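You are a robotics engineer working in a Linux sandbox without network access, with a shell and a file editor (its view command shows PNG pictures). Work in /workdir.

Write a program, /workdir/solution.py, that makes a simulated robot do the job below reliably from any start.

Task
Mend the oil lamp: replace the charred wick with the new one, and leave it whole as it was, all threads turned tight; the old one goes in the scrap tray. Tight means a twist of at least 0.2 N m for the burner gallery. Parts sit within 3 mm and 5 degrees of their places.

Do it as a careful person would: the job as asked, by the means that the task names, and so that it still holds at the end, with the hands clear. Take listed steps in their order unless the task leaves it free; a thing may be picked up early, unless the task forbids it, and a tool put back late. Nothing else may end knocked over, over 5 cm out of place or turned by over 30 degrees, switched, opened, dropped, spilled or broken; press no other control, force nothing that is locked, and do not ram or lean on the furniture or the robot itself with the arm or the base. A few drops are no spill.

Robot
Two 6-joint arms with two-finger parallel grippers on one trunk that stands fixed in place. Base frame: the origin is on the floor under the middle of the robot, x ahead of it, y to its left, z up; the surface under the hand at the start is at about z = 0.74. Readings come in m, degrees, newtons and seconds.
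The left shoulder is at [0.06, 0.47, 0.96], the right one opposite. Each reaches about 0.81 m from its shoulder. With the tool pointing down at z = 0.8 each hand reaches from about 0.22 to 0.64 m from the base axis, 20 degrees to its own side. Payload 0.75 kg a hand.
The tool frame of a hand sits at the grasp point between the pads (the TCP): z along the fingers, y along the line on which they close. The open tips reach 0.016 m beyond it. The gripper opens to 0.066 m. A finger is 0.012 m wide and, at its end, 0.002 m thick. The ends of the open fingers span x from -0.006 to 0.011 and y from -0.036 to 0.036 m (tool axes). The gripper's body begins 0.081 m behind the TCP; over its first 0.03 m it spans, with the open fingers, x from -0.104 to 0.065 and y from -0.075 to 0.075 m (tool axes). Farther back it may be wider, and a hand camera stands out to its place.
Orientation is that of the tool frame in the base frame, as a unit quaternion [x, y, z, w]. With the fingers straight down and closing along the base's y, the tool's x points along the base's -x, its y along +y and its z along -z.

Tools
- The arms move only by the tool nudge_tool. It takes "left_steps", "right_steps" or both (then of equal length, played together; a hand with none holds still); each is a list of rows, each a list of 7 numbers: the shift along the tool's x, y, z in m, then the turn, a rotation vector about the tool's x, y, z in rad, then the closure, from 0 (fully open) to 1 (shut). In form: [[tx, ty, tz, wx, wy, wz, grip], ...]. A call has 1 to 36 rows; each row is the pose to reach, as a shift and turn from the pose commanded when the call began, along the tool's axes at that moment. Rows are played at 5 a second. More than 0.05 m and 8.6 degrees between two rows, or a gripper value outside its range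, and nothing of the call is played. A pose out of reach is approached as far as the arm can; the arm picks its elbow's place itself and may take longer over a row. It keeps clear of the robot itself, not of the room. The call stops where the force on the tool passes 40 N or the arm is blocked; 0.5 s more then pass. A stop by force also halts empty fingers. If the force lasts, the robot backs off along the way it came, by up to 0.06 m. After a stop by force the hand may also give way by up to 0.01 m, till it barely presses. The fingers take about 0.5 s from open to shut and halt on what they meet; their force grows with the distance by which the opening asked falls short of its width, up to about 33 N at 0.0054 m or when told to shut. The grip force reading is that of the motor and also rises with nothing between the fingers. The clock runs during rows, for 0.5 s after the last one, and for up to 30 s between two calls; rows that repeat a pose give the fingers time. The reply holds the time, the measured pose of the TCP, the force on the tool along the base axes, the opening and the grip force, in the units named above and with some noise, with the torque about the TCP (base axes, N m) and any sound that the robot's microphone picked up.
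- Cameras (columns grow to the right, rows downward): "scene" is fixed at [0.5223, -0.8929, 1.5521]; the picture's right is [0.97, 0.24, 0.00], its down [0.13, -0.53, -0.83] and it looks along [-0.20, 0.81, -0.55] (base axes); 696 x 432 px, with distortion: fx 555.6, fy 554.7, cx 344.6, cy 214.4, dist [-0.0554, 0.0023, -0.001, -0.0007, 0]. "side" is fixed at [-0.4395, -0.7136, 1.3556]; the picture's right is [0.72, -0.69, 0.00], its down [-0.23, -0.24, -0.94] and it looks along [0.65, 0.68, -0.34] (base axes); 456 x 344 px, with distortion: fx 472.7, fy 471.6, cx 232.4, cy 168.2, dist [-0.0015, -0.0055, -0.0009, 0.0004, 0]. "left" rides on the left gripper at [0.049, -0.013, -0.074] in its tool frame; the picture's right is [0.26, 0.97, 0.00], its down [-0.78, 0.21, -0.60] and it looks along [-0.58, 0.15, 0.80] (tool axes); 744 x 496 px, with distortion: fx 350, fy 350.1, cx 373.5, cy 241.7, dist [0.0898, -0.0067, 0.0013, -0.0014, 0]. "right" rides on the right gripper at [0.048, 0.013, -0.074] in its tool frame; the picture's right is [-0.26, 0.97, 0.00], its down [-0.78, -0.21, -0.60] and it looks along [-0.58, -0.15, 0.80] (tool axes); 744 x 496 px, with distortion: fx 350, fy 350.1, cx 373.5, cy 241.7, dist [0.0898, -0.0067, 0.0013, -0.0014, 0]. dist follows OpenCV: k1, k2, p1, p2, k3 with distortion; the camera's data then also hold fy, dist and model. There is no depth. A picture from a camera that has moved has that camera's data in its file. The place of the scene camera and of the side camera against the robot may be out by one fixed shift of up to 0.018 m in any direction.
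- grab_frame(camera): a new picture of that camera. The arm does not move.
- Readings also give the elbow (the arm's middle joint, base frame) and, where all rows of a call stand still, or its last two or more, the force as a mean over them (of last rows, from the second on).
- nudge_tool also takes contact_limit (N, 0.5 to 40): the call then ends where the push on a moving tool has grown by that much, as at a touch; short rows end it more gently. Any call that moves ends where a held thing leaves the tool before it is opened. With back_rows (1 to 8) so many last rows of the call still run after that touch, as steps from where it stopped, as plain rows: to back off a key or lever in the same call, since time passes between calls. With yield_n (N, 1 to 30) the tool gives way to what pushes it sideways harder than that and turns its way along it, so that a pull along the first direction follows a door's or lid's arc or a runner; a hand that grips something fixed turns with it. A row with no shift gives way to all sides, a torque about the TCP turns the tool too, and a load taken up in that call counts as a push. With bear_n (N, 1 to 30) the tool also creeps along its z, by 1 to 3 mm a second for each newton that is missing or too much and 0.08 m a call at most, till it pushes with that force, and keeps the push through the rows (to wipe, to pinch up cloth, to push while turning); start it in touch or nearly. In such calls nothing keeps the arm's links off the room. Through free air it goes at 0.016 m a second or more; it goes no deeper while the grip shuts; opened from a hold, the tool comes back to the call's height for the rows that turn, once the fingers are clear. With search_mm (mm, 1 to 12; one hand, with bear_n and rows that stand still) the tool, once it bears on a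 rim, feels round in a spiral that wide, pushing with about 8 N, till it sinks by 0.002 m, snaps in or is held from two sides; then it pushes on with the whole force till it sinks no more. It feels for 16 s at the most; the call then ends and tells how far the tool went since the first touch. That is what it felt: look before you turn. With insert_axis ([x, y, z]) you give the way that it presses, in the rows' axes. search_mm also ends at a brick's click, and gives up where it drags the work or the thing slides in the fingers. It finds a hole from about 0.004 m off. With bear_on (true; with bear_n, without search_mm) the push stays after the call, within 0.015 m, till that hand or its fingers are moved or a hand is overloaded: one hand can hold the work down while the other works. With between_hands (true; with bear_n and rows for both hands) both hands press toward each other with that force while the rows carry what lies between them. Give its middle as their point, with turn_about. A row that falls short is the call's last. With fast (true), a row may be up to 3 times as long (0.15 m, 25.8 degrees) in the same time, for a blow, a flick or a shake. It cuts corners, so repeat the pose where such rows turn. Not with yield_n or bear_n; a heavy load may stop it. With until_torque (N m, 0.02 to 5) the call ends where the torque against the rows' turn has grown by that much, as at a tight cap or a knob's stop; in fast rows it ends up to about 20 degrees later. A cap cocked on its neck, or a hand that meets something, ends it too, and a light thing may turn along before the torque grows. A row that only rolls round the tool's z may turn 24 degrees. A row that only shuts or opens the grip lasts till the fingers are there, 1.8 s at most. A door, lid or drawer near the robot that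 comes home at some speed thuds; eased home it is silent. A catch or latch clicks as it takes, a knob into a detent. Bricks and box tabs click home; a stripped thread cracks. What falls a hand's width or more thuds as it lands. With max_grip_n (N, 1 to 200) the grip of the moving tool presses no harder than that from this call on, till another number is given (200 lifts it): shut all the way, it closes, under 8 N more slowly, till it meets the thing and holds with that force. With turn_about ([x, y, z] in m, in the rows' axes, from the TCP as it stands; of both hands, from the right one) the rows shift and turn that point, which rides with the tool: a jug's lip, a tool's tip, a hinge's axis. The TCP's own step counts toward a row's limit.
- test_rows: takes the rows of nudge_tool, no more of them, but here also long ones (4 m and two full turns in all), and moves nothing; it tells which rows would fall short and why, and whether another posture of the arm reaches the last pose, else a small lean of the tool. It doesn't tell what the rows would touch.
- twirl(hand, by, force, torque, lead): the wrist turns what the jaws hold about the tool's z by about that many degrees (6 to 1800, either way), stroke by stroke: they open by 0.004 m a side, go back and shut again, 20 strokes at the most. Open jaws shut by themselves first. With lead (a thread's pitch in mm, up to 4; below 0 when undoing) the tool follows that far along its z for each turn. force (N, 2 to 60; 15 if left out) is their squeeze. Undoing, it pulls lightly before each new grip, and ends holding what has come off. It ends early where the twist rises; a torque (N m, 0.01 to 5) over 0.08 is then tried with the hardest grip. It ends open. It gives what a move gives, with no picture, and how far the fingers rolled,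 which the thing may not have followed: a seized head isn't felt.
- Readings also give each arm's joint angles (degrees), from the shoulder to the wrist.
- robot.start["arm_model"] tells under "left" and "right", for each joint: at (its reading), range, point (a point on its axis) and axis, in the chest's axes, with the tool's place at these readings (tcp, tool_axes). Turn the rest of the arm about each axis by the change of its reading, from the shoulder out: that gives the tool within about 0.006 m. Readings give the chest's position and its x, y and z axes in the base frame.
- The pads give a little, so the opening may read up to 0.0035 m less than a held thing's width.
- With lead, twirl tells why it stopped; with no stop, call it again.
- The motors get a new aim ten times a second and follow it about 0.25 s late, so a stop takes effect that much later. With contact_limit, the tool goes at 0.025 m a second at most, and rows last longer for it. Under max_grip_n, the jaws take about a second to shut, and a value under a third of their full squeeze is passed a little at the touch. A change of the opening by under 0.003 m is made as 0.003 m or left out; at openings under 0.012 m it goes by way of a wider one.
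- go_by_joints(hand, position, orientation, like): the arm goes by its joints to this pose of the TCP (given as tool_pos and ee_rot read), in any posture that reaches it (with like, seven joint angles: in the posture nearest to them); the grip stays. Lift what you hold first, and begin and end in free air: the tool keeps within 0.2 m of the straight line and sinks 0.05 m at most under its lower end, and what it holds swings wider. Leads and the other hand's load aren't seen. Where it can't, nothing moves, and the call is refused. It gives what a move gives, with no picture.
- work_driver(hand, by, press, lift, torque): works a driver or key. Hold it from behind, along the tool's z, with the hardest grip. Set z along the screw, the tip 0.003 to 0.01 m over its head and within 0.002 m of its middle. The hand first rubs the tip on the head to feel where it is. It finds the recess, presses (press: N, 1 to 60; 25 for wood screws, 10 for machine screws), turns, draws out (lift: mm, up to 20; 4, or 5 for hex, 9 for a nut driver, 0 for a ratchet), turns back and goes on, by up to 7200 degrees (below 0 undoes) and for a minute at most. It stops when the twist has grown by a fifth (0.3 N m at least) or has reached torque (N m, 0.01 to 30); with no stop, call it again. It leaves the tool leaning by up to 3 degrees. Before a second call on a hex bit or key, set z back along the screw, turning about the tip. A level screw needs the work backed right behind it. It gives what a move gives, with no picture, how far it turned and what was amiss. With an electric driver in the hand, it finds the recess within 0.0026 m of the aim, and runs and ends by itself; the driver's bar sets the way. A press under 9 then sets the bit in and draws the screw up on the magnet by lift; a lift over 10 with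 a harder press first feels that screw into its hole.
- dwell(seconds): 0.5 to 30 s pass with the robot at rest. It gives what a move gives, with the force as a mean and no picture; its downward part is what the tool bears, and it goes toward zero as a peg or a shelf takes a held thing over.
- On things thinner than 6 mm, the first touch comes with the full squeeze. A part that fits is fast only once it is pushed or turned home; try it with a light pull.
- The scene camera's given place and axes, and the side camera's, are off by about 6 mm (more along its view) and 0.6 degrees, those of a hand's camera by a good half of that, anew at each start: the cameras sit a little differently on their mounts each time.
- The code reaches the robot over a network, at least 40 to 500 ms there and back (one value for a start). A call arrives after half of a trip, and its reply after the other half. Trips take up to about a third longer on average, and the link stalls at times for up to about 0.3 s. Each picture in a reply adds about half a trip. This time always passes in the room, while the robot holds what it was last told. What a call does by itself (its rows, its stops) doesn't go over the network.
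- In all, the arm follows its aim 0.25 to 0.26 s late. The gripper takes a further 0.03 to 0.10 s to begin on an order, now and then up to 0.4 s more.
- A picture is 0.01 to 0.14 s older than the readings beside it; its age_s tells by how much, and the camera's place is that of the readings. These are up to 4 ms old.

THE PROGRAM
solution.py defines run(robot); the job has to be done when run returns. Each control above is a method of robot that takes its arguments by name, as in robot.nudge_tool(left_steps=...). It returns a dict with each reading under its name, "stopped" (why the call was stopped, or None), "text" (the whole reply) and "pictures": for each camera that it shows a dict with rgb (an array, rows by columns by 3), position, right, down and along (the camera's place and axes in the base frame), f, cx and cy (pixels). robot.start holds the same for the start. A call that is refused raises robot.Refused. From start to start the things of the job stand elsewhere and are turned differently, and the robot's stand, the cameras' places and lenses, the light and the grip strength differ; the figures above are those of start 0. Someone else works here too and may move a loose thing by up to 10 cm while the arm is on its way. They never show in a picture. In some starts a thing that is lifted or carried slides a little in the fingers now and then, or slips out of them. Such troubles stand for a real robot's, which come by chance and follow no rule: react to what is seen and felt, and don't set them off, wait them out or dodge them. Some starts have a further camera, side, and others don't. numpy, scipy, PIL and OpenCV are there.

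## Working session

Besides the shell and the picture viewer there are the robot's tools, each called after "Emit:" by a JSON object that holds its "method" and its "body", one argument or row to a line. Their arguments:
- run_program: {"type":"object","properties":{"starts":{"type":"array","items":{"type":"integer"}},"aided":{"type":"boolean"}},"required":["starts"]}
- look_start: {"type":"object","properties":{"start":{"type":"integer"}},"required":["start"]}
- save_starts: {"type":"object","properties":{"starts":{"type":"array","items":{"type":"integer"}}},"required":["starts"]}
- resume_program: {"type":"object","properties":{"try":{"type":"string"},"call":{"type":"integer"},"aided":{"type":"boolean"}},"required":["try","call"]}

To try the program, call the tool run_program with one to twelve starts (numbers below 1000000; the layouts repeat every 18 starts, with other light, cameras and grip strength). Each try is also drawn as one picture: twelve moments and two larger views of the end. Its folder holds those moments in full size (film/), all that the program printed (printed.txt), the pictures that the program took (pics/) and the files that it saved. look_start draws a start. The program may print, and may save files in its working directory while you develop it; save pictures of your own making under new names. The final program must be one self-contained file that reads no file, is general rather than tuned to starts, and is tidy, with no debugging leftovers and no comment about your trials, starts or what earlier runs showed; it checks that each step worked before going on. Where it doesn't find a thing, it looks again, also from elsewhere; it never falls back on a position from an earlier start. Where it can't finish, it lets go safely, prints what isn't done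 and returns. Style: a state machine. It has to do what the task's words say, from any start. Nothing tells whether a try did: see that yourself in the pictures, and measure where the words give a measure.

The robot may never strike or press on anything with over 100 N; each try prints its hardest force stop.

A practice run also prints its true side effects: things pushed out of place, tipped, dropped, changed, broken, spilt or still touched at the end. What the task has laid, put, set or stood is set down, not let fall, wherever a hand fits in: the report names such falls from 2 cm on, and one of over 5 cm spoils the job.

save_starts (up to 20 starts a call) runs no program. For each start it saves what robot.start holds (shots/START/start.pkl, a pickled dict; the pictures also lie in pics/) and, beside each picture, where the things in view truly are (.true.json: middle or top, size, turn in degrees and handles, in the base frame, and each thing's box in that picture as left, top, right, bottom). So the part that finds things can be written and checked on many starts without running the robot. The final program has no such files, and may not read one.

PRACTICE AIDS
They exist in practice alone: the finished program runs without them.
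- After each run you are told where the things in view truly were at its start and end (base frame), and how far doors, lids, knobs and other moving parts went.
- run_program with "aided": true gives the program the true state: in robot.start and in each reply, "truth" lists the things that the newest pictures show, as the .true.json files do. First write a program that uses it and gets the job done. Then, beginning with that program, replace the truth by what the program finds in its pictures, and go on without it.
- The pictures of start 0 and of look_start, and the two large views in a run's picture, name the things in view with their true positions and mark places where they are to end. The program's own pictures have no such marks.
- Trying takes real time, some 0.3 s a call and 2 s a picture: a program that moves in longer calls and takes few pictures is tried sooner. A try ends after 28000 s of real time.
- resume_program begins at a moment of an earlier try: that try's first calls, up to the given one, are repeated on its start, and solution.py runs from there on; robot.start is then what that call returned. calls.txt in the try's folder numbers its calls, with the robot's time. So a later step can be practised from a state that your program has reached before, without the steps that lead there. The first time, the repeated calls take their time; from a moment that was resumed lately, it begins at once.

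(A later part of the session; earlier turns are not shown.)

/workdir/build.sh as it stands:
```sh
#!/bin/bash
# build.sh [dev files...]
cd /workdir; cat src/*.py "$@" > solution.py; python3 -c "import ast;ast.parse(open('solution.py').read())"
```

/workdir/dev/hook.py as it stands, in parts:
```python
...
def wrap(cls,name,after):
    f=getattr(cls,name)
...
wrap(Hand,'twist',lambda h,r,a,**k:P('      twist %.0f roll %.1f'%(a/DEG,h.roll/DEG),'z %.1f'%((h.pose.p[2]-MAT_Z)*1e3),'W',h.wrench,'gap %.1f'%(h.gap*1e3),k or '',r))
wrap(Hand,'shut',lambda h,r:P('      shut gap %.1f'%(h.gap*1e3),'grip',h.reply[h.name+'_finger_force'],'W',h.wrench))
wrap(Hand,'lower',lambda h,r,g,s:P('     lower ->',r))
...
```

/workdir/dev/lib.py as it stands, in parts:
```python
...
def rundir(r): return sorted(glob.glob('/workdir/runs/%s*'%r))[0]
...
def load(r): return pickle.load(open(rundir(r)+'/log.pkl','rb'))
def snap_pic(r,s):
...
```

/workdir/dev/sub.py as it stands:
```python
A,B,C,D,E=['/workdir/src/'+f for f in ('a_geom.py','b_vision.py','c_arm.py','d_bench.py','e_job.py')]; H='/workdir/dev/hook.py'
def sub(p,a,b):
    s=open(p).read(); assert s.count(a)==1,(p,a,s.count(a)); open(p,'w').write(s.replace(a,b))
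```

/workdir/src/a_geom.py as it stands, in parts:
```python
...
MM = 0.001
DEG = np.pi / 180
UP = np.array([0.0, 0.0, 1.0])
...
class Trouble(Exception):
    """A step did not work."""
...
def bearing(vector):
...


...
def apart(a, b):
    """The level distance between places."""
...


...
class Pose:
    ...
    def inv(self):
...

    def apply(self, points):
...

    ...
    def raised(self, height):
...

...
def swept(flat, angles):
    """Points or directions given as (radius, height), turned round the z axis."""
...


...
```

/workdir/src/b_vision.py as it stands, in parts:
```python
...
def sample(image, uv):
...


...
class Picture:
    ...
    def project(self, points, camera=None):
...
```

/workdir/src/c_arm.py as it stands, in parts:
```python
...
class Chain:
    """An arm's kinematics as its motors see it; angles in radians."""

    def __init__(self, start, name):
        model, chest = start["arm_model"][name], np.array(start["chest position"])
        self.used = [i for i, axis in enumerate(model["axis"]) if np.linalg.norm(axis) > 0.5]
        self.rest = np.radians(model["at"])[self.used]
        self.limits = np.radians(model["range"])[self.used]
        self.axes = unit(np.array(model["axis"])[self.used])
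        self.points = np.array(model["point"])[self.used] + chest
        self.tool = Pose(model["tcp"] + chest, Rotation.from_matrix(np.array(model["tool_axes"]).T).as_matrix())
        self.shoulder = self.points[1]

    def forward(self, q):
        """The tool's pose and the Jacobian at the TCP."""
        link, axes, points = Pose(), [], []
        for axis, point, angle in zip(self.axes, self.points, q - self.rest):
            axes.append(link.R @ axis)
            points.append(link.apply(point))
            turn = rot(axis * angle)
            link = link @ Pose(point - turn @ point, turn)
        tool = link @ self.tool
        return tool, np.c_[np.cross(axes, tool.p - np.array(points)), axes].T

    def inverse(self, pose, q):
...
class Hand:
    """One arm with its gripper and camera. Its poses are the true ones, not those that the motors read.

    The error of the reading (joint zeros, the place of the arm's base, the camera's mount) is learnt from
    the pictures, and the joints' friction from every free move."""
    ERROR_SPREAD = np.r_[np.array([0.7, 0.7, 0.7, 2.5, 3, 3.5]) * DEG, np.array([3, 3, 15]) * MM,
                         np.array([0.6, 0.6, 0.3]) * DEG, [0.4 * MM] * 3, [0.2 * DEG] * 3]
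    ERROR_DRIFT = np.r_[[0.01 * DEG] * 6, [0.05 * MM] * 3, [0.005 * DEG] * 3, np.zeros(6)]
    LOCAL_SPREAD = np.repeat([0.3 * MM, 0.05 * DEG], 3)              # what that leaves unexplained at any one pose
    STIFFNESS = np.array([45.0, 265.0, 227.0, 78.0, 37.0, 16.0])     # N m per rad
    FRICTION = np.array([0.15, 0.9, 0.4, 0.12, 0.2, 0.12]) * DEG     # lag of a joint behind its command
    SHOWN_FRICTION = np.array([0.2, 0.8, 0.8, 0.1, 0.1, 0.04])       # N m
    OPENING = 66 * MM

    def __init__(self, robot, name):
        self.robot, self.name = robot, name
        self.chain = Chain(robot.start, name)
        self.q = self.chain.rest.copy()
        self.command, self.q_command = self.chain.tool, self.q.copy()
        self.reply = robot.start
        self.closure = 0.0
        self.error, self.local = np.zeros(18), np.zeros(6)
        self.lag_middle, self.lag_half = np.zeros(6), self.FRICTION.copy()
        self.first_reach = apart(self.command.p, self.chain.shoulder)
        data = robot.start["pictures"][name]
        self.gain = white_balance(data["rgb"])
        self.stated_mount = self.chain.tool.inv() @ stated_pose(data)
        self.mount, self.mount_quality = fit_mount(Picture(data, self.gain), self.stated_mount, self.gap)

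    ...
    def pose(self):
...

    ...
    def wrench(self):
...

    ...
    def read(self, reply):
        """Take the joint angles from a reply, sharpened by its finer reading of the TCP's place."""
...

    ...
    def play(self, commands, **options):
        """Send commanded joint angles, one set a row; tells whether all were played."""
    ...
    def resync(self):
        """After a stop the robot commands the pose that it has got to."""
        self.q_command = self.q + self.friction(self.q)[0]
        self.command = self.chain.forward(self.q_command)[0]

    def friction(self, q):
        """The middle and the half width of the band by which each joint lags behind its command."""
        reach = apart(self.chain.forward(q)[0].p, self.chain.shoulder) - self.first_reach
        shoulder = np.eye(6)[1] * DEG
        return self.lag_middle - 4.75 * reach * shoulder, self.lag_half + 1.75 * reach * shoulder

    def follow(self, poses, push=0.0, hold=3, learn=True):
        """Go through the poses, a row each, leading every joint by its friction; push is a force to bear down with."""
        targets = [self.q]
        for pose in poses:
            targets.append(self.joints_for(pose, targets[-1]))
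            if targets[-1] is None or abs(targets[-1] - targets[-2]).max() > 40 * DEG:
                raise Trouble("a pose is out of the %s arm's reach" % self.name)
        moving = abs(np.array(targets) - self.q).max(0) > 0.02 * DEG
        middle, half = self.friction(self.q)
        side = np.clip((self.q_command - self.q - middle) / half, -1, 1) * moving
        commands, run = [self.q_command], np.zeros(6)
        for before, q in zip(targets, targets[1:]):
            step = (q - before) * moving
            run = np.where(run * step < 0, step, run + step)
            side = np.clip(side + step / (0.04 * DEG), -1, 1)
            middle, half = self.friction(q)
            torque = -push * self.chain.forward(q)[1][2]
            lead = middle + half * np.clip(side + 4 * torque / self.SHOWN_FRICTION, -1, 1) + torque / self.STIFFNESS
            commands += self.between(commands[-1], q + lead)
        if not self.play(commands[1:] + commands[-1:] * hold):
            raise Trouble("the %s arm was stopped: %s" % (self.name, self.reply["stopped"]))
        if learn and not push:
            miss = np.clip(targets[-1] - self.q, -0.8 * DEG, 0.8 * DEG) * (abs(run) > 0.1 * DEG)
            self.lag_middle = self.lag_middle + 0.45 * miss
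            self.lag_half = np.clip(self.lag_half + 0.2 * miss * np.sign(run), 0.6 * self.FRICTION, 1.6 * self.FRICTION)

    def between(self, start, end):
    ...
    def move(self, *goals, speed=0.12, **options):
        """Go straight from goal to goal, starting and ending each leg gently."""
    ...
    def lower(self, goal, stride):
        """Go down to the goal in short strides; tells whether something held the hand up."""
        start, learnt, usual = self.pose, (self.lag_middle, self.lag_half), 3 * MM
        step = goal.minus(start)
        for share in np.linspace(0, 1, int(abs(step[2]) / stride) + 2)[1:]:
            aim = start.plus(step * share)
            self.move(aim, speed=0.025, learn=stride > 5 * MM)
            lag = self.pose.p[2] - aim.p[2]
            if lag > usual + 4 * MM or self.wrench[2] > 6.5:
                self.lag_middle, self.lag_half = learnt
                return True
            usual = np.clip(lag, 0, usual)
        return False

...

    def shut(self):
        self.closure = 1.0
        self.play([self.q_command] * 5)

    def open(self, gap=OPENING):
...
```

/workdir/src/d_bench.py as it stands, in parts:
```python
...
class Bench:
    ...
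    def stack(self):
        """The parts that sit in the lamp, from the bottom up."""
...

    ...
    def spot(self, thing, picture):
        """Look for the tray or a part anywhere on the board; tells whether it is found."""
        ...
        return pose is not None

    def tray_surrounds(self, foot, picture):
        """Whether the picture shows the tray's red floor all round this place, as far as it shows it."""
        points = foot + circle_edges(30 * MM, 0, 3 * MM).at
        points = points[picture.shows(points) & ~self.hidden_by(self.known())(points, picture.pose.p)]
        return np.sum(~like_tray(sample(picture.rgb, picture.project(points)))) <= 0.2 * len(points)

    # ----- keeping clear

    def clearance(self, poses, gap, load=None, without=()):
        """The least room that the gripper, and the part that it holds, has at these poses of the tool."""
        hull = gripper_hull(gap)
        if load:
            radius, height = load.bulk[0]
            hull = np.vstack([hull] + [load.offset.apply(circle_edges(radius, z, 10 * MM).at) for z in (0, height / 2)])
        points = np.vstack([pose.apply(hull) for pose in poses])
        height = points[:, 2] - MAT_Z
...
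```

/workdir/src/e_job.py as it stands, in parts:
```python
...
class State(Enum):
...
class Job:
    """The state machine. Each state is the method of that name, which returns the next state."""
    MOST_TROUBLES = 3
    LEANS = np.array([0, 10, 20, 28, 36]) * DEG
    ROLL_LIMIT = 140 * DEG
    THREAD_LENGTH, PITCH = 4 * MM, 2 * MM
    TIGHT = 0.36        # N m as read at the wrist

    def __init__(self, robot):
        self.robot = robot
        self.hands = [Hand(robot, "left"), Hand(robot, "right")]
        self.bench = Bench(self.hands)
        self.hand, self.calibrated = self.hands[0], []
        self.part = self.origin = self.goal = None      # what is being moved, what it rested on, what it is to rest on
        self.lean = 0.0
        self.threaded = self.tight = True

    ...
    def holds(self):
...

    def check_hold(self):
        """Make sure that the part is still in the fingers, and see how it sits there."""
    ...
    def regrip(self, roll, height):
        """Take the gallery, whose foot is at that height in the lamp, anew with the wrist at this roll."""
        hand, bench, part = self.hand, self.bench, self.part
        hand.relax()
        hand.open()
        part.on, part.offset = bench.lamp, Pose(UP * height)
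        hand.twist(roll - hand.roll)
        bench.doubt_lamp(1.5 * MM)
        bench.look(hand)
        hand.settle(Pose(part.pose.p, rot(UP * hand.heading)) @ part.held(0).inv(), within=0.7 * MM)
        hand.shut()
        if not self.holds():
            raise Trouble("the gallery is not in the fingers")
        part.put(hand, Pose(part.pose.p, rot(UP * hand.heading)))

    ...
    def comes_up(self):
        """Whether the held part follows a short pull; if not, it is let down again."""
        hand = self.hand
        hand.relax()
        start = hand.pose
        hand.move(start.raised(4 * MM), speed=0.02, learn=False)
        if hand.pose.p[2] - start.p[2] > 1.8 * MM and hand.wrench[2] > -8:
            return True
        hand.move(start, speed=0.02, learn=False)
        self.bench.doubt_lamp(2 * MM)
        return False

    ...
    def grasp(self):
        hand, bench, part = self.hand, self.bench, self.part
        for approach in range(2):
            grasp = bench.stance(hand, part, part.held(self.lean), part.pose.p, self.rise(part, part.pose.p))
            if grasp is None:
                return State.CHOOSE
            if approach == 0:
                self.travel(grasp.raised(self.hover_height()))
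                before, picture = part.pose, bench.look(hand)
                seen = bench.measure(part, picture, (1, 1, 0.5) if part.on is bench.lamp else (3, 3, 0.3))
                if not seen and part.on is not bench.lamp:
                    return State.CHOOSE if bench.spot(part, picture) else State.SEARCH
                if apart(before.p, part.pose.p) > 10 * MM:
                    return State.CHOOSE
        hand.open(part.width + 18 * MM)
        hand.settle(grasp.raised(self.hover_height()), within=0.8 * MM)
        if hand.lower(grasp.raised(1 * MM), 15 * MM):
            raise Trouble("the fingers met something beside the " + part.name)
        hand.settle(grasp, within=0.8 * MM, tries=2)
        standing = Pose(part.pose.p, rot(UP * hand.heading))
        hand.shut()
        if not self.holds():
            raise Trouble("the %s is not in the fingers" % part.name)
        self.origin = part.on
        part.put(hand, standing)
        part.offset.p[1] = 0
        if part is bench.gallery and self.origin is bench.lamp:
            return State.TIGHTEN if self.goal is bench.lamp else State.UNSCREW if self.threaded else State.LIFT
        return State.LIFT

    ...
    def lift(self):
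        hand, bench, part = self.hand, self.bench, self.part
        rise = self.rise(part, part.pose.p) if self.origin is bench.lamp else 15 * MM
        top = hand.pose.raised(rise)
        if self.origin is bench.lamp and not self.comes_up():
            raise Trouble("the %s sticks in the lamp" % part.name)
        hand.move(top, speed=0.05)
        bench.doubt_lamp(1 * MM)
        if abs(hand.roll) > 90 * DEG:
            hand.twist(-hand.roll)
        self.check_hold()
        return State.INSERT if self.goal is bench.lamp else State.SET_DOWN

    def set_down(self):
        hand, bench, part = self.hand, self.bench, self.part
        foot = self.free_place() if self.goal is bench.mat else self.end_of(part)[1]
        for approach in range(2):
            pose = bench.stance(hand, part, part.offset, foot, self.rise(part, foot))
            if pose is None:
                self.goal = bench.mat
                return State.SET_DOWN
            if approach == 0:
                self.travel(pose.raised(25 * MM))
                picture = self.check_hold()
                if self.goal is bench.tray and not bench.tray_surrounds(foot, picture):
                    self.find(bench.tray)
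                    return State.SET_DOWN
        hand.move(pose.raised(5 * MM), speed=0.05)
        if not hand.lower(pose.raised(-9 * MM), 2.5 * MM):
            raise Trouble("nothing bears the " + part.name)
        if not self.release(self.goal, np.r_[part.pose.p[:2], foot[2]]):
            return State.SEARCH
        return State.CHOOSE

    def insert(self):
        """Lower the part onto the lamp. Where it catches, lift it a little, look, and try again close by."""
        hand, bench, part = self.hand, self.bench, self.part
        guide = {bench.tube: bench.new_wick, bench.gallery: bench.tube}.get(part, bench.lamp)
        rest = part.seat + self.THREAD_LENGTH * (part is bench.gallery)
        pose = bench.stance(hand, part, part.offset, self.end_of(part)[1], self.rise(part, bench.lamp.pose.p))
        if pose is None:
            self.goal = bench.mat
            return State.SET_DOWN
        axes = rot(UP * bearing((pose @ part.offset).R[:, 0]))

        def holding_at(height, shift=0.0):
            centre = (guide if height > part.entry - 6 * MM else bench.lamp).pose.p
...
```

View /workdir/pics/m.jpg

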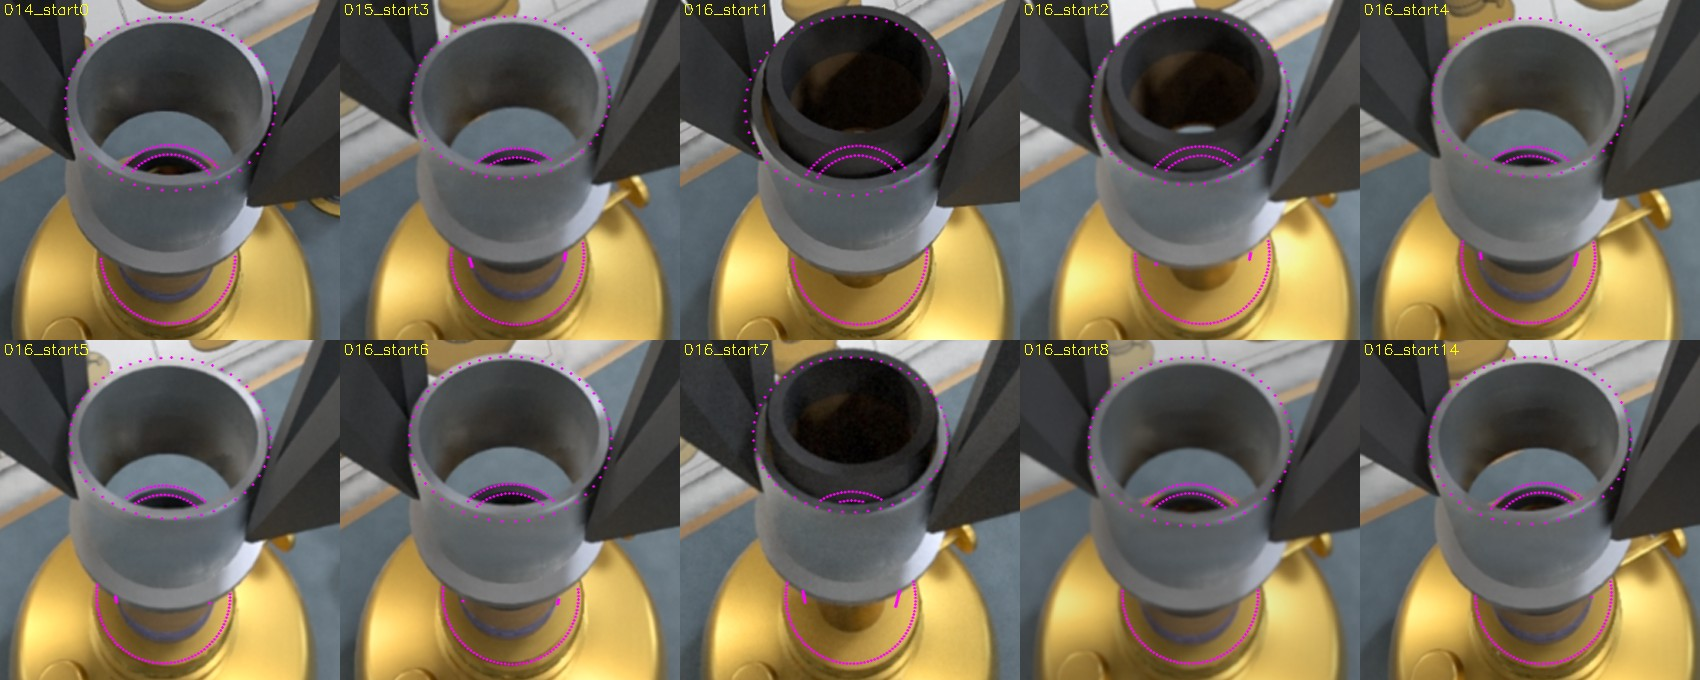

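```bash
cd /workdir && cat > /tmp/v2.py <<'E'
exec(open('/workdir/dev/lib.py').read())
for r in '014_start0 015_start3 016_start1 016_start2 016_start4 016_start5 016_start6 016_start7 016_start8 016_start14'.split():
    S,log,st=load(r); s=[s for s in S if s['tag']=='lift wick tube'][0]; p=snap_pic(r,s)
    tube=Pose(*s['things']['wick tube'][:2]); a=bearing(tube.inv().apply(p.pose.p))+np.linspace(-0.6,0.6,9)
    f=lambda r_,z,a: np.median(sample(p.rgb,p.project(tube.apply(swept(np.array([r_,z])*MM,a)))))
    print(r,[int(f(15.3,z,a+np.pi)) for z in (10,15,20,25)],[int(f(17,z,a)) for z in (10,18,25)],'%.2f'%(f(15.3,22,a+np.pi)/f(17,18,a)))
E
python3 /tmp/v2.py; dev/lg 016_start1 | grep -A7 -m1 "== lift wick tube" | cut -c1-150; python3 - <<'E'
exec(open('/workdir/dev/lib.py').read())
S,log,st=load('016_start1')
for s in S:
    if 'wick' in s['tag'] and s['n']<150: print(s['n'],s['tag'],{k:(s['truth'][k]['centre'],s['truth'][k]['tilt']) for k in ('charred wick',) if k in s['truth']})
E
```

```text
014_start0 [29, 30, 34, 39] [62, 63, 62] 0.59
015_start3 [29, 31, 37, 43] [68, 67, 67] 0.60
016_start1 [3, 5, 9, 15] [70, 68, 69] 0.20
016_start2 [4, 7, 14, 19] [84, 82, 81] 0.22
016_start4 [34, 36, 41, 44] [81, 79, 83] 0.55
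016_start5 [31, 34, 40, 46] [77, 76, 78] 0.58
016_start6 [28, 30, 35, 43] [76, 76, 80] 0.50
016_start7 [3, 3, 10, 11] [71, 73, 74] 0.14
016_start8 [26, 28, 37, 42] [73, 71, 71] 0.55
016_start14 [26, 27, 37, 45] [76, 76, 75] 0.55
128 272 == lift wick tube left lean 0 -> mat
129 273 go z 121.2 off [-0.03 0.56 0.19] 0.10 W [1.20 -1.40 0.50 0.01 0.08 0.02] gap 33.5 
130 275 go z 126.3 off [0.53 0.49 1.12] 0.17 W [-0.19 -0.75 -3.08 -0.07 -0.07 0.00] gap 33.5 
131 277 go z 172.6 off [-0.24 0.34 -0.46] 0.11 W [0.05 -0.13 -2.63 -0.06 -0.09 -0.03] gap 33.5 
132 277 cal ok mat 52/53 lamp 87/133 sur 1 dlamp [0.05 -0.46] local [-0.08 0.04 -0.10] lamp-mat [39.92 0.90] n 1 err 
132 277 fit wick tube q 0.52 d [-0.17 -0.81 2.30] axis [-0.47 0.70] rel lamp [0.94 -1.03 148.51] in tool [1.65 -0.65 23.68] err [-0.06 -0.03 2.51] til
132 277 fit wick tube q 0.49 d [-0.16 -0.85 2.22] axis [-0.46 0.68] rel lamp [0.94 -1.07 148.43] in tool [1.62 -0.67 23.76] err [-0.06 -0.07 2.43] til
132 277 fit wick tube q 0.53 d [-0.17 -0.83 2.34] axis [-0.48 0.77] rel lamp [0.93 -1.05 148.55] in tool [1.64 -0.67 23.64] err [-0.07 -0.05 2.55] til
123 grasp wick tube {'charred wick': ([0.36, 0.126, 0.864], 0)}
132 lift wick tube {'charred wick': ([0.36, 0.125, 0.914], 2)}
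134 set_down wick tube {'charred wick': ([0.36, 0.127, 0.864], 0)}
143 set_down wick tube {'charred wick': ([0.36, 0.127, 0.864], 0)}
145 grasp charred wick {'charred wick': ([0.36, 0.127, 0.864], 0)}
```

```bash
cd /workdir && python3 - <<'E'
exec(open('dev/sub.py').read())
# ---- arm
sub(C,'''    """An arm's kinematics as its motors see it; angles in radians."""
''','''    """An arm's kinematics as its motors see it; angles in radians."""
    MASSES = np.array([0, 0, 0.7, 0.35, 0.3, 0.65])     # kg, lumped at the joints
''')
sub(C,'''    def forward(self, q):
        """The tool's pose and the Jacobian at the TCP."""
        link, axes, points''','''    def links(self, q):
        """The tool's pose, and the axis and the place of each joint."""
        link, axes, points''')
sub(C,'''        tool = link @ self.tool
        return tool, np.c_[np.cross(axes, tool.p - np.array(points)), axes].T
''','''        return link @ self.tool, np.array(axes), np.array(points)

    def forward(self, q):
        """The tool's pose and the Jacobian at the TCP."""
        tool, axes, points = self.links(q)
        return tool, np.c_[np.cross(axes, tool.p - points), axes].T

    def weight(self, q):
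        """The torque that the arm's own weight puts on each joint."""
        _, axes, points = self.links(q)
        return np.array([np.cross(self.MASSES[j:] @ (points[j:] - points[j]), -9.81 * UP) @ axes[j] for j in range(6)])
''')
sub(C,'''    STIFFNESS = np.array([45.0, 265.0, 227.0, 78.0, 37.0, 16.0])     # N m per rad
    FRICTION = np.array([0.15, 0.9, 0.4, 0.12, 0.2, 0.12]) * DEG     # lag of a joint behind its command
''','''    STIFFNESS = np.array([45.0, 265.0, 227.0, 78.0, 37.0, 10.4])     # N m per rad
    FRICTION = np.array([0.1, 0.5, 0.3, 0.05, 0.16, 0.05]) * DEG     # lag of a joint behind its command
    LOAD_FRICTION = np.array([0, 0.09, 0.02, 0, 0, 0]) * DEG         # more of it for each N m of weight
    SAG = np.array([0, 0.17, 0.13, 0, 0.2, 0]) * DEG                 # for each N m of weight
''')
sub(C,'''        self.command, self.q_command = self.chain.tool, self.q.copy()
        self.reply = robot.start
''','''        self.reply = robot.start
''')
sub(C,'''        self.lag_middle, self.lag_half = np.zeros(6), self.FRICTION.copy()
        self.first_reach = apart(self.command.p, self.chain.shoulder)
''','''        self.lag_middle, self.lag_half = np.zeros(6), self.FRICTION.copy()
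        self.command = self.q_command = None
        self.resync()
''')
sub(C,'''        """After a stop the robot commands the pose that it has got to."""
        self.q_command = self.q + self.friction(self.q)[0]
''','''        """At rest, and after a stop, the robot commands what bears the arm and the twist that it reads."""
        self.q_command = self.q - self.SAG * self.chain.weight(self.q)
        self.q_command[5] -= self.wrench[5] * self.roll_sense / self.STIFFNESS[5]
''')
sub(C,'''        reach = apart(self.chain.forward(q)[0].p, self.chain.shoulder) - self.first_reach
        shoulder = np.eye(6)[1] * DEG
        return self.lag_middle - 4.75 * reach * shoulder, self.lag_half + 1.75 * reach * shoulder
''','''        weight = self.chain.weight(q)
        return self.lag_middle - self.SAG * weight, self.lag_half + self.LOAD_FRICTION * abs(weight)
''')
sub(C,'''            self.lag_middle = self.lag_middle + 0.45 * miss
            self.lag_half = np.clip(self.lag_half + 0.2 * miss * np.sign(run), 0.6 * self.FRICTION, 1.6 * self.FRICTION)
''','''            self.lag_middle = self.lag_middle + 0.2 * miss
            self.lag_half = np.clip(self.lag_half + 0.07 * miss * np.sign(run), 0.3 * self.FRICTION, 2 * self.FRICTION)
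''')
sub(C,'''            if lag > usual + 4 * MM or self.wrench[2] > 6.5:
''','''            if lag > usual + 7 * MM or self.wrench[2] > (4 if lag > usual + 3 * MM else 6.5):
''')
sub(C,'''    def shut(self):
        self.closure = 1.0
        self.play([self.q_command] * 5)
''','''    def shut(self, force=200):
        self.closure = 1.0
        self.play([self.q_command] * 6, max_grip_n=force)
''')
# ---- bench
sub(D,'''    # ----- keeping clear
''','''    def wick_in_tube(self, picture):
        """Whether the charred wick blackens the bore of the held tube."""
        tube = self.tube.pose
        facing = bearing(tube.inv().apply(picture.pose.p)) + np.linspace(-0.6, 0.6, 9)
        wall, bore = (np.median(sample(picture.rgb, picture.project(tube.apply(swept(np.array([r, 15]) * MM, facing)))))
                      for r in (17, -15.3))
        return bore < 0.22 * wall

    # ----- keeping clear
''')
# ---- job
sub(E,'''        hand.move(start.raised(4 * MM), speed=0.02, learn=False)
        if hand.pose.p[2] - start.p[2] > 1.8 * MM and hand.wrench[2] > -8:
            return True
''','''        for pull in (4 * MM, 7 * MM):
            hand.move(start.raised(pull), speed=0.02, learn=False)
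            if hand.wrench[2] < -6.5:
                break
            if hand.pose.p[2] - start.p[2] > 2.5 * MM:
                return True
''')
sub(E,'''                if not seen and part.on is not bench.lamp:
                    return State.CHOOSE if bench.spot(part, picture) else State.SEARCH
''','''                if not seen and (part.on is bench.lamp or not bench.spot(part, picture)):
                    raise Trouble("the %s is not where it was" % part.name)
''')
sub(E,'''        hand.shut()
        if not self.holds():
            raise Trouble("the %s is not in the fingers" % part.name)
''','''        hand.shut(self.LIGHT_GRIP if part is bench.tube and part.on is bench.lamp else 200)
        if not self.holds():
            raise Trouble("the %s is not in the fingers" % part.name)
''')
sub(E,'''    TIGHT = 0.36        # N m as read at the wrist
''','''    TIGHT = 0.36        # N m as read at the wrist
    LIGHT_GRIP = 9      # N; a harder one on the thin tube pinches the wick inside it
''')
sub(E,'''        self.check_hold()
        return State.INSERT if self.goal is bench.lamp else State.SET_DOWN
''','''        picture = self.check_hold()
        if part is bench.tube and self.origin is bench.lamp:
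            hand.shut()
            if bench.old_wick.on is bench.lamp and bench.wick_in_tube(picture):
                print("the wick has come along with its tube, which goes back")
                self.goal = bench.lamp
        return State.INSERT if self.goal is bench.lamp else State.SET_DOWN
''')
sub(E,'''        guide = {bench.tube: bench.new_wick, bench.gallery: bench.tube}.get(part, bench.lamp)
''','''        guide = {bench.tube: bench.stack()[:1], bench.gallery: [bench.tube]}.get(part, [bench.lamp])[0]
''')
sub(E,"MOST_TROUBLES = 3","MOST_TROUBLES = 5")
sub(H,"wrap(Hand,'shut',lambda h,r:","wrap(Hand,'shut',lambda h,r,*a:")
E
./build.sh dev/hook.py; python3 - <<'E'
exec(open('/workdir/dev/lib.py').read())
S,log,st=load('016_start4'); ch=Chain(st,'left'); m=[m for m in pickle.load(open(rundir('016_start4')+'/moves.pkl','rb')) if not m['ok']][0]
J=ch.forward(m['q'])[1]; print((J.T@m['W'])[5], m['W'][5]*np.sign(J[5,5]), ch.weight(m['q']))
E
```

```text
-0.226615626593606 -0.23 [ 0.00  8.07  3.31  0.00 -0.02  0.00]
```

Emit:
{"method": "run_program", "body": {
  "starts": [2,7,9,10,11,12,13,15,16,17,19,20],
  "aided": true
}}

```text
start 2: the program ran to its end; ended at 681 s after 389 calls; force stops 0; side effects: none; picture: runs/019_start2/film.png
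truly, at the start (base frame, m): new wick middle [0.287, -0.009, 0.772], turned -116.0 degrees; wick tube middle [0.36, 0.125, 0.862], turned -90.0 degrees; flame spreader middle [0.36, 0.125, 0.882], turned -90.0 degrees; lamp chimney middle [0.36, 0.125, 0.926], turned -90.0 degrees; burner gallery middle [0.36, 0.125, 0.856], turned -90.0 degrees; charred wick middle [0.36, 0.125, 0.864], turned -90.0 degrees; lamp scrap top [0.39, -0.125, 0.756], turned -90.0 degrees; oil lamp middle [0.36, 0.125, 0.816], turned -90.0 degrees; scrap tray middle [0.39, -0.125, 0.761], turned -90.0 degrees; parts board middle [0.32, 0.125, 0.746], turned -90.0 degrees; leaflet middle [0.595, 0.06, 0.873], turned -89.0 degrees
truly, at the end (base frame, m): new wick middle [0.36, 0.126, 0.864], turned -101.0 degrees; wick tube middle [0.36, 0.127, 0.862], turned -92.0 degrees; flame spreader middle [0.359, 0.126, 0.882], turned -89.0 degrees; lamp chimney middle [0.359, 0.126, 0.926], turned -94.0 degrees; burner gallery middle [0.359, 0.126, 0.856], turned 19.0 degrees; charred wick middle [0.391, -0.126, 0.776], turned -102.0 degrees; lamp scrap top [0.39, -0.125, 0.756], turned -90.0 degrees; oil lamp middle [0.359, 0.126, 0.816], turned -91.0 degrees; scrap tray middle [0.39, -0.125, 0.761], turned -90.0 degrees; parts board middle [0.32, 0.125, 0.746], turned -90.0 degrees
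set_down: the left arm was stopped: stopped in row 5 (left hand): the held thing left the tool; the commanded pose is now the measured one
calls 389 time 680.5 cpu 29

start 7: the program ran to its end; ended at 729 s after 425 calls; force stops 0; side effects: none; picture: runs/019_start7/film.png
truly, at the start (base frame, m): new wick middle [0.395, 0.001, 0.772], turned 20.0 degrees; wick tube middle [0.36, 0.125, 0.862], turned -90.0 degrees; flame spreader middle [0.36, 0.125, 0.882], turned -90.0 degrees; lamp chimney middle [0.36, 0.125, 0.926], turned -90.0 degrees; burner gallery middle [0.36, 0.125, 0.856], turned -90.0 degrees; charred wick middle [0.36, 0.125, 0.864], turned -90.0 degrees; lamp scrap top [0.39, -0.125, 0.756], turned -90.0 degrees; oil lamp middle [0.36, 0.125, 0.816], turned -90.0 degrees; scrap tray middle [0.39, -0.125, 0.761], turned -90.0 degrees; parts board middle [0.32, 0.125, 0.746], turned -90.0 degrees; leaflet middle [0.595, 0.1, 0.873], turned -88.0 degrees
truly, at the end (base frame, m): new wick middle [0.359, 0.126, 0.864], turned -37.0 degrees; wick tube middle [0.359, 0.126, 0.862], turned -90.0 degrees; flame spreader middle [0.359, 0.126, 0.882], turned -91.0 degrees; lamp chimney middle [0.359, 0.126, 0.926], turned -91.0 degrees; burner gallery middle [0.358, 0.126, 0.856], turned 35.0 degrees; charred wick middle [0.389, -0.128, 0.776], turned -87.0 degrees; lamp scrap top [0.39, -0.125, 0.756], turned -90.0 degrees; oil lamp middle [0.358, 0.126, 0.816], turned -92.0 degrees; scrap tray middle [0.39, -0.125, 0.761], turned -90.0 degrees; parts board middle [0.32, 0.125, 0.746], turned -90.0 degrees
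the wick has come along with its tube, which goes back
calls 425 time 728.7 cpu 36

start 9: the program ran to its end; ended at 917 s after 524 calls; force stops 0; side effects: none; picture: runs/019_start9/film.png
truly, at the start (base frame, m): new wick middle [0.304, 0.014, 0.772], turned 165.0 degrees; wick tube middle [0.36, 0.125, 0.862], turned -90.0 degrees; flame spreader middle [0.36, 0.125, 0.882], turned -90.0 degrees; lamp chimney middle [0.36, 0.125, 0.926], turned -90.0 degrees; burner gallery middle [0.36, 0.125, 0.856], turned -90.0 degrees; charred wick middle [0.36, 0.125, 0.864], turned -90.0 degrees; lamp scrap top [0.355, -0.108, 0.756], turned -43.0 degrees; scrap tray middle [0.355, -0.108, 0.761], turned -43.0 degrees; oil lamp middle [0.36, 0.125, 0.816], turned -90.0 degrees; parts board middle [0.32, 0.125, 0.746], turned -90.0 degrees; leaflet middle [0.593, 0.09, 0.873], turned -91.0 degrees
truly, at the end (base frame, m): new wick middle [0.36, 0.123, 0.864], turned 146.0 degrees; wick tube middle [0.36, 0.123, 0.862], turned -84.0 degrees; flame spreader middle [0.36, 0.124, 0.882], turned -90.0 degrees; lamp chimney middle [0.359, 0.123, 0.926], turned -92.0 degrees; burner gallery middle [0.359, 0.123, 0.856], turned 35.0 degrees; charred wick middle [0.357, -0.111, 0.776], turned -107.0 degrees; lamp scrap top [0.355, -0.109, 0.756], turned -43.0 degrees; oil lamp middle [0.359, 0.123, 0.816], turned -91.0 degrees; parts board middle [0.32, 0.125, 0.746], turned -90.0 degrees; scrap tray middle [0.355, -0.109, 0.761], turned -43.0 degrees
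the wick has come along with its tube, which goes back
the wick has come along with its tube, which goes back
the wick has come along with its tube, which goes back
the wick has come along with its tube, which goes back
calls 524 time 917.4 cpu 54

start 10: the program ran to its end; ended at 753 s after 409 calls; force stops 0; side effects: none; picture: runs/019_start10/film.png
truly, at the start (base frame, m): new wick middle [0.281, 0.016, 0.772], turned 125.0 degrees; wick tube middle [0.36, 0.125, 0.862], turned -90.0 degrees; flame spreader middle [0.36, 0.125, 0.882], turned -90.0 degrees; lamp chimney middle [0.36, 0.125, 0.926], turned -90.0 degrees; burner gallery middle [0.36, 0.125, 0.856], turned -90.0 degrees; charred wick middle [0.36, 0.125, 0.864], turned -90.0 degrees; lamp scrap top [0.39, -0.125, 0.756], turned -90.0 degrees; oil lamp middle [0.36, 0.125, 0.816], turned -90.0 degrees; scrap tray middle [0.39, -0.125, 0.761], turned -90.0 degrees; parts board middle [0.32, 0.125, 0.746], turned -90.0 degrees; leaflet middle [0.585, 0.063, 0.873], turned -89.0 degrees
truly, at the end (base frame, m): new wick middle [0.361, 0.126, 0.864], turned 143.0 degrees; wick tube middle [0.361, 0.126, 0.862], turned -120.0 degrees; flame spreader middle [0.361, 0.125, 0.882], turned -89.0 degrees; lamp chimney middle [0.36, 0.125, 0.926], turned -92.0 degrees; burner gallery middle [0.36, 0.125, 0.856], turned 35.0 degrees; charred wick middle [0.39, -0.124, 0.776], turned -101.0 degrees; lamp scrap top [0.39, -0.125, 0.756], turned -90.0 degrees; oil lamp middle [0.36, 0.125, 0.816], turned -90.0 degrees; parts board middle [0.32, 0.125, 0.746], turned -90.0 degrees; scrap tray middle [0.39, -0.125, 0.761], turned -90.0 degrees
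calls 409 time 753.0 cpu 30

start 11: the program ran to its end; ended at 744 s after 400 calls; force stops 0; side effects: none; picture: runs/019_start11/film.png
truly, at the start (base frame, m): new wick middle [0.337, 0.012, 0.772], turned -130.0 degrees; wick tube middle [0.41, 0.125, 0.862], turned -90.0 degrees; flame spreader middle [0.41, 0.125, 0.882], turned -90.0 degrees; lamp chimney middle [0.41, 0.125, 0.926], turned -90.0 degrees; burner gallery middle [0.41, 0.125, 0.856], turned -90.0 degrees; charred wick middle [0.41, 0.125, 0.864], turned -90.0 degrees; lamp scrap top [0.356, -0.104, 0.756], turned 65.0 degrees; scrap tray middle [0.356, -0.104, 0.761], turned 65.0 degrees; oil lamp middle [0.41, 0.125, 0.816], turned -90.0 degrees; parts board middle [0.37, 0.125, 0.746], turned -90.0 degrees
truly, at the end (base frame, m): new wick middle [0.408, 0.128, 0.864], turned -118.0 degrees; wick tube middle [0.409, 0.128, 0.862], turned -95.0 degrees; flame spreader middle [0.407, 0.128, 0.882], turned -88.0 degrees; lamp chimney middle [0.407, 0.127, 0.926], turned -89.0 degrees; burner gallery middle [0.407, 0.128, 0.856], turned 131.0 degrees; charred wick middle [0.356, -0.105, 0.776], turned -108.0 degrees; lamp scrap top [0.356, -0.104, 0.756], turned 65.0 degrees; oil lamp middle [0.407, 0.128, 0.816], turned -89.0 degrees; parts board middle [0.37, 0.125, 0.746], turned -90.0 degrees
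calls 400 time 743.4 cpu 29

start 12: the program ran to its end; ended at 516 s after 244 calls; force stops 0; side effects: none; picture: runs/019_start12/film.png
truly, at the start (base frame, m): new wick middle [0.289, -0.011, 0.772], turned -152.0 degrees; wick tube middle [0.36, 0.125, 0.862], turned -90.0 degrees; flame spreader middle [0.36, 0.125, 0.882], turned -90.0 degrees; lamp chimney middle [0.36, 0.125, 0.926], turned -90.0 degrees; burner gallery middle [0.36, 0.125, 0.856], turned -90.0 degrees; charred wick middle [0.36, 0.125, 0.864], turned -90.0 degrees; lamp scrap top [0.39, -0.125, 0.756], turned -90.0 degrees; oil lamp middle [0.36, 0.125, 0.816], turned -90.0 degrees; scrap tray middle [0.39, -0.125, 0.761], turned -90.0 degrees; parts board middle [0.32, 0.125, 0.746], turned -90.0 degrees; leaflet middle [0.589, 0.136, 0.873], turned -92.0 degrees
truly, at the end (base frame, m): new wick middle [0.289, -0.011, 0.772], turned -152.0 degrees; wick tube middle [0.364, 0.124, 0.863], turned -89.0 degrees; flame spreader middle [0.369, 0.123, 0.891], turned -90.0 degrees; lamp chimney middle [0.39, 0.111, 0.929], turned -106.0 degrees; burner gallery middle [0.365, 0.124, 0.856], turned -89.0 degrees; charred wick middle [0.364, 0.124, 0.864], turned -90.0 degrees; lamp scrap top [0.39, -0.125, 0.756], turned -90.0 degrees; oil lamp middle [0.365, 0.124, 0.816], turned -89.0 degrees; scrap tray middle [0.39, -0.125, 0.761], turned -90.0 degrees; parts board middle [0.32, 0.125, 0.746], turned -90.0 degrees
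set_down: the left arm was stopped: stopped in row 5 (left hand): the held thing left the tool; the commanded pose is now the measured one
search: the chimney is not found
grasp: the burner gallery is not where it was
search: the burner gallery is not found
grasp: the fingers met something beside the burner gallery
grasp: the fingers met something beside the burner gallery
not done: the charred wick is not in its place
not done: the new wick is not in its place
not done: the chimney is not in its place
calls 244 time 515.7 cpu 55

start 13: the program ran to its end; ended at 769 s after 405 calls; force stops 0; side effects: none; picture: runs/019_start13/film.png
truly, at the start (base frame, m): new wick middle [0.338, -0.011, 0.772], turned -99.0 degrees; wick tube middle [0.36, 0.125, 0.862], turned -90.0 degrees; flame spreader middle [0.36, 0.125, 0.882], turned -90.0 degrees; lamp chimney middle [0.36, 0.125, 0.926], turned -90.0 degrees; burner gallery middle [0.36, 0.125, 0.856], turned -90.0 degrees; charred wick middle [0.36, 0.125, 0.864], turned -90.0 degrees; lamp scrap top [0.39, -0.125, 0.756], turned -90.0 degrees; oil lamp middle [0.36, 0.125, 0.816], turned -90.0 degrees; scrap tray middle [0.39, -0.125, 0.761], turned -90.0 degrees; parts board middle [0.32, 0.125, 0.746], turned -90.0 degrees; leaflet middle [0.593, 0.177, 0.873], turned -92.0 degrees
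truly, at the end (base frame, m): new wick middle [0.361, 0.125, 0.864], turned -120.0 degrees; wick tube middle [0.362, 0.125, 0.862], turned -89.0 degrees; flame spreader middle [0.361, 0.125, 0.882], turned -78.0 degrees; lamp chimney middle [0.36, 0.125, 0.926], turned -91.0 degrees; burner gallery middle [0.36, 0.125, 0.856], turned 33.0 degrees; charred wick middle [0.396, -0.12, 0.776], turned 86.0 degrees; lamp scrap top [0.39, -0.125, 0.756], turned -90.0 degrees; oil lamp middle [0.36, 0.125, 0.816], turned -90.0 degrees; parts board middle [0.32, 0.125, 0.746], turned -90.0 degrees; scrap tray middle [0.39, -0.125, 0.761], turned -90.0 degrees
calls 405 time 768.8 cpu 33

start 15: the program ran to its end; ended at 825 s after 384 calls; force stops 0; side effects: none; picture: runs/019_start15/film.png
truly, at the start (base frame, m): new wick middle [0.359, -0.021, 0.772], turned -134.0 degrees; wick tube middle [0.36, 0.125, 0.862], turned -90.0 degrees; flame spreader middle [0.36, 0.125, 0.882], turned -90.0 degrees; lamp chimney middle [0.36, 0.125, 0.926], turned -90.0 degrees; burner gallery middle [0.36, 0.125, 0.856], turned -90.0 degrees; charred wick middle [0.36, 0.125, 0.864], turned -90.0 degrees; lamp scrap top [0.39, -0.125, 0.756], turned -90.0 degrees; oil lamp middle [0.36, 0.125, 0.816], turned -90.0 degrees; scrap tray middle [0.39, -0.125, 0.761], turned -90.0 degrees; parts board middle [0.32, 0.125, 0.746], turned -90.0 degrees; leaflet middle [0.587, 0.146, 0.873], turned -90.0 degrees
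truly, at the end (base frame, m): new wick middle [0.359, -0.021, 0.772], turned -134.0 degrees; wick tube middle [0.359, 0.125, 0.863], turned -89.0 degrees; flame spreader middle [0.361, 0.125, 0.883], turned -66.0 degrees; lamp chimney middle [0.384, 0.129, 0.93], turned -90.0 degrees; burner gallery middle [0.361, 0.125, 0.856], turned -90.0 degrees; charred wick middle [0.36, 0.125, 0.864], turned -90.0 degrees; lamp scrap top [0.39, -0.125, 0.756], turned -90.0 degrees; oil lamp middle [0.361, 0.125, 0.816], turned -90.0 degrees; parts board middle [0.32, 0.125, 0.746], turned -90.0 degrees; scrap tray middle [0.39, -0.125, 0.761], turned -90.0 degrees
lift: the left arm was stopped: stopped in row 9 (left hand): the held thing left the tool; the commanded pose is now the measured one
search: the chimney is not found
search: the chimney is not found
search: the chimney is not found
search: the chimney is not found
search: the chimney is not found
not done: the charred wick is not in its place
not done: the new wick is not in its place
not done: the chimney is not in its place
calls 384 time 825.4 cpu 97

start 16: the program ran to its end; ended at 1457 s after 806 calls; force stops 0; side effects: none; picture: runs/019_start16/film.png
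truly, at the start (base frame, m): new wick middle [0.34, -0.051, 0.772], turned 127.0 degrees; wick tube middle [0.41, 0.075, 0.862], turned -90.0 degrees; flame spreader middle [0.41, 0.075, 0.882], turned -90.0 degrees; lamp chimney middle [0.41, 0.075, 0.926], turned -90.0 degrees; burner gallery middle [0.41, 0.075, 0.856], turned -90.0 degrees; charred wick middle [0.41, 0.075, 0.864], turned -90.0 degrees; lamp scrap top [0.443, -0.128, 0.756], turned 97.0 degrees; oil lamp middle [0.41, 0.075, 0.816], turned -90.0 degrees; parts board middle [0.37, 0.075, 0.746], turned -90.0 degrees; scrap tray middle [0.443, -0.128, 0.761], turned 97.0 degrees; leaflet middle [0.643, 0.063, 0.873], turned -88.0 degrees
truly, at the end (base frame, m): new wick middle [0.407, 0.083, 0.864], turned 140.0 degrees; wick tube middle [0.408, 0.083, 0.862], turned -112.0 degrees; flame spreader middle [0.407, 0.082, 0.882], turned -79.0 degrees; lamp chimney middle [0.407, 0.082, 0.926], turned -92.0 degrees; burner gallery middle [0.407, 0.082, 0.856], turned 102.0 degrees; charred wick middle [0.445, -0.125, 0.776], turned -117.0 degrees; lamp scrap top [0.443, -0.128, 0.756], turned 97.0 degrees; oil lamp middle [0.407, 0.082, 0.816], turned -87.0 degrees
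the wick has come along with its tube, which goes back
the wick has come along with its tube, which goes back
the wick has come along with its tube, which goes back
the wick has come along with its tube, which goes back
the wick has come along with its tube, which goes back
the wick has come along with its tube, which goes back
the wick has come along with its tube, which goes back
the wick has come along with its tube, which goes back
the wick has come along with its tube, which goes back
the wick has come along with its tube, which goes back
calls 806 time 1457.1 cpu 138

start 17: the program ran to its end; ended at 755 s after 366 calls; force stops 0; side effects: none; picture: runs/019_start17/film.png
truly, at the start (base frame, m): new wick middle [0.391, 0.026, 0.772], turned 16.0 degrees; wick tube middle [0.41, 0.175, 0.862], turned -90.0 degrees; flame spreader middle [0.41, 0.175, 0.882], turned -90.0 degrees; lamp chimney middle [0.41, 0.175, 0.926], turned -90.0 degrees; burner gallery middle [0.41, 0.175, 0.856], turned -90.0 degrees; charred wick middle [0.41, 0.175, 0.864], turned -90.0 degrees; lamp scrap top [0.44, -0.075, 0.756], turned -90.0 degrees; oil lamp middle [0.41, 0.175, 0.816], turned -90.0 degrees; scrap tray middle [0.44, -0.075, 0.761], turned -90.0 degrees; parts board middle [0.37, 0.175, 0.746], turned -90.0 degrees; leaflet middle [0.63, 0.175, 0.873], turned -90.0 degrees
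truly, at the end (base frame, m): new wick middle [0.405, 0.171, 0.864], turned -19.0 degrees; wick tube middle [0.405, 0.171, 0.862], turned -94.0 degrees; flame spreader middle [0.405, 0.172, 0.882], turned -94.0 degrees; lamp chimney middle [0.406, 0.171, 0.926], turned -89.0 degrees; burner gallery middle [0.405, 0.172, 0.856], turned 27.0 degrees; charred wick middle [0.442, -0.08, 0.776], turned -60.0 degrees; lamp scrap top [0.44, -0.075, 0.756], turned -90.0 degrees; oil lamp middle [0.405, 0.172, 0.816], turned -92.0 degrees; parts board middle [0.37, 0.175, 0.746], turned -90.0 degrees
grasp: the new wick is not where it was
calls 366 time 755.3 cpu 28

start 19: the program ran to its end; ended at 1487 s after 688 calls; force stops 0; side effects: none; picture: runs/019_start19/film.png
truly, at the start (base frame, m): new wick middle [0.387, -0.025, 0.772], turned -8.0 degrees; wick tube middle [0.36, 0.125, 0.862], turned -90.0 degrees; flame spreader middle [0.36, 0.125, 0.882], turned -90.0 degrees; lamp chimney middle [0.36, 0.125, 0.926], turned -90.0 degrees; burner gallery middle [0.36, 0.125, 0.856], turned -90.0 degrees; charred wick middle [0.36, 0.125, 0.864], turned -90.0 degrees; lamp scrap top [0.39, -0.125, 0.756], turned -90.0 degrees; oil lamp middle [0.36, 0.125, 0.816], turned -90.0 degrees; scrap tray middle [0.39, -0.125, 0.761], turned -90.0 degrees; parts board middle [0.32, 0.125, 0.746], turned -90.0 degrees; leaflet middle [0.589, 0.104, 0.873], turned -88.0 degrees
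truly, at the end (base frame, m): new wick middle [0.356, 0.13, 0.864], turned -32.0 degrees; wick tube middle [0.356, 0.13, 0.862], turned -85.0 degrees; flame spreader middle [0.356, 0.131, 0.882], turned -87.0 degrees; lamp chimney middle [0.415, 0.513, 0.766], turned 9.0 degrees; burner gallery middle [0.357, 0.13, 0.856], turned 34.0 degrees; charred wick middle [0.39, -0.127, 0.776], turned -90.0 degrees; lamp scrap top [0.39, -0.125, 0.756], turned -90.0 degrees; oil lamp middle [0.357, 0.13, 0.816], turned -88.0 degrees; parts board middle [0.32, 0.125, 0.746], turned -90.0 degrees; scrap tray middle [0.39, -0.125, 0.761], turned -90.0 degrees
insert: the left arm was stopped: stopped in row 8 (left hand): the held thing left the tool; the commanded pose is now the measured one
search: the chimney is not found
search: the chimney is not found
search: the chimney is not found
search: the chimney is not found
search: the chimney is not found
not done: the chimney is not in its place
calls 688 time 1486.9 cpu 114

start 20: the program ran to its end; ended at 498 s after 263 calls; force stops 0; side effects: none; picture: runs/019_start20/film.png
truly, at the start (base frame, m): new wick middle [0.287, -0.009, 0.772], turned -116.0 degrees; wick tube middle [0.36, 0.125, 0.862], turned -90.0 degrees; flame spreader middle [0.36, 0.125, 0.882], turned -90.0 degrees; lamp chimney middle [0.36, 0.125, 0.926], turned -90.0 degrees; burner gallery middle [0.36, 0.125, 0.856], turned -90.0 degrees; charred wick middle [0.36, 0.125, 0.864], turned -90.0 degrees; lamp scrap top [0.39, -0.125, 0.756], turned -90.0 degrees; oil lamp middle [0.36, 0.125, 0.816], turned -90.0 degrees; scrap tray middle [0.39, -0.125, 0.761], turned -90.0 degrees; parts board middle [0.32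, 0.125, 0.746], turned -90.0 degrees; leaflet middle [0.595, 0.06, 0.873], turned -89.0 degrees
truly, at the end (base frame, m): new wick middle [0.362, 0.125, 0.864], turned -100.0 degrees; wick tube middle [0.273, 0.167, 0.767], turned -145.0 degrees; flame spreader middle [0.333, 0.259, 0.768], turned -49.0 degrees; lamp chimney middle [0.407, 0.395, 0.822], turned -54.0 degrees; burner gallery middle [0.409, 0.257, 0.768], turned 74.0 degrees; charred wick middle [0.393, -0.126, 0.776], turned -107.0 degrees; lamp scrap top [0.39, -0.125, 0.756], turned -90.0 degrees; oil lamp middle [0.361, 0.124, 0.816], turned -90.0 degrees; scrap tray middle [0.39, -0.125, 0.761], turned -90.0 degrees; parts board middle [0.32, 0.125, 0.746], turned -90.0 degrees
choose: neither hand can take the wick tube
choose: neither hand can take the wick tube
choose: neither hand can take the wick tube
choose: neither hand can take the wick tube
choose: neither hand can take the wick tube
choose: neither hand can take the wick tube
not done: the wick tube is not in its place
not done: the flame spreader is not in its place
not done: the burner gallery is not in its place
not done: the chimney is not in its place
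calls 263 time 497.5 cpu 22
```

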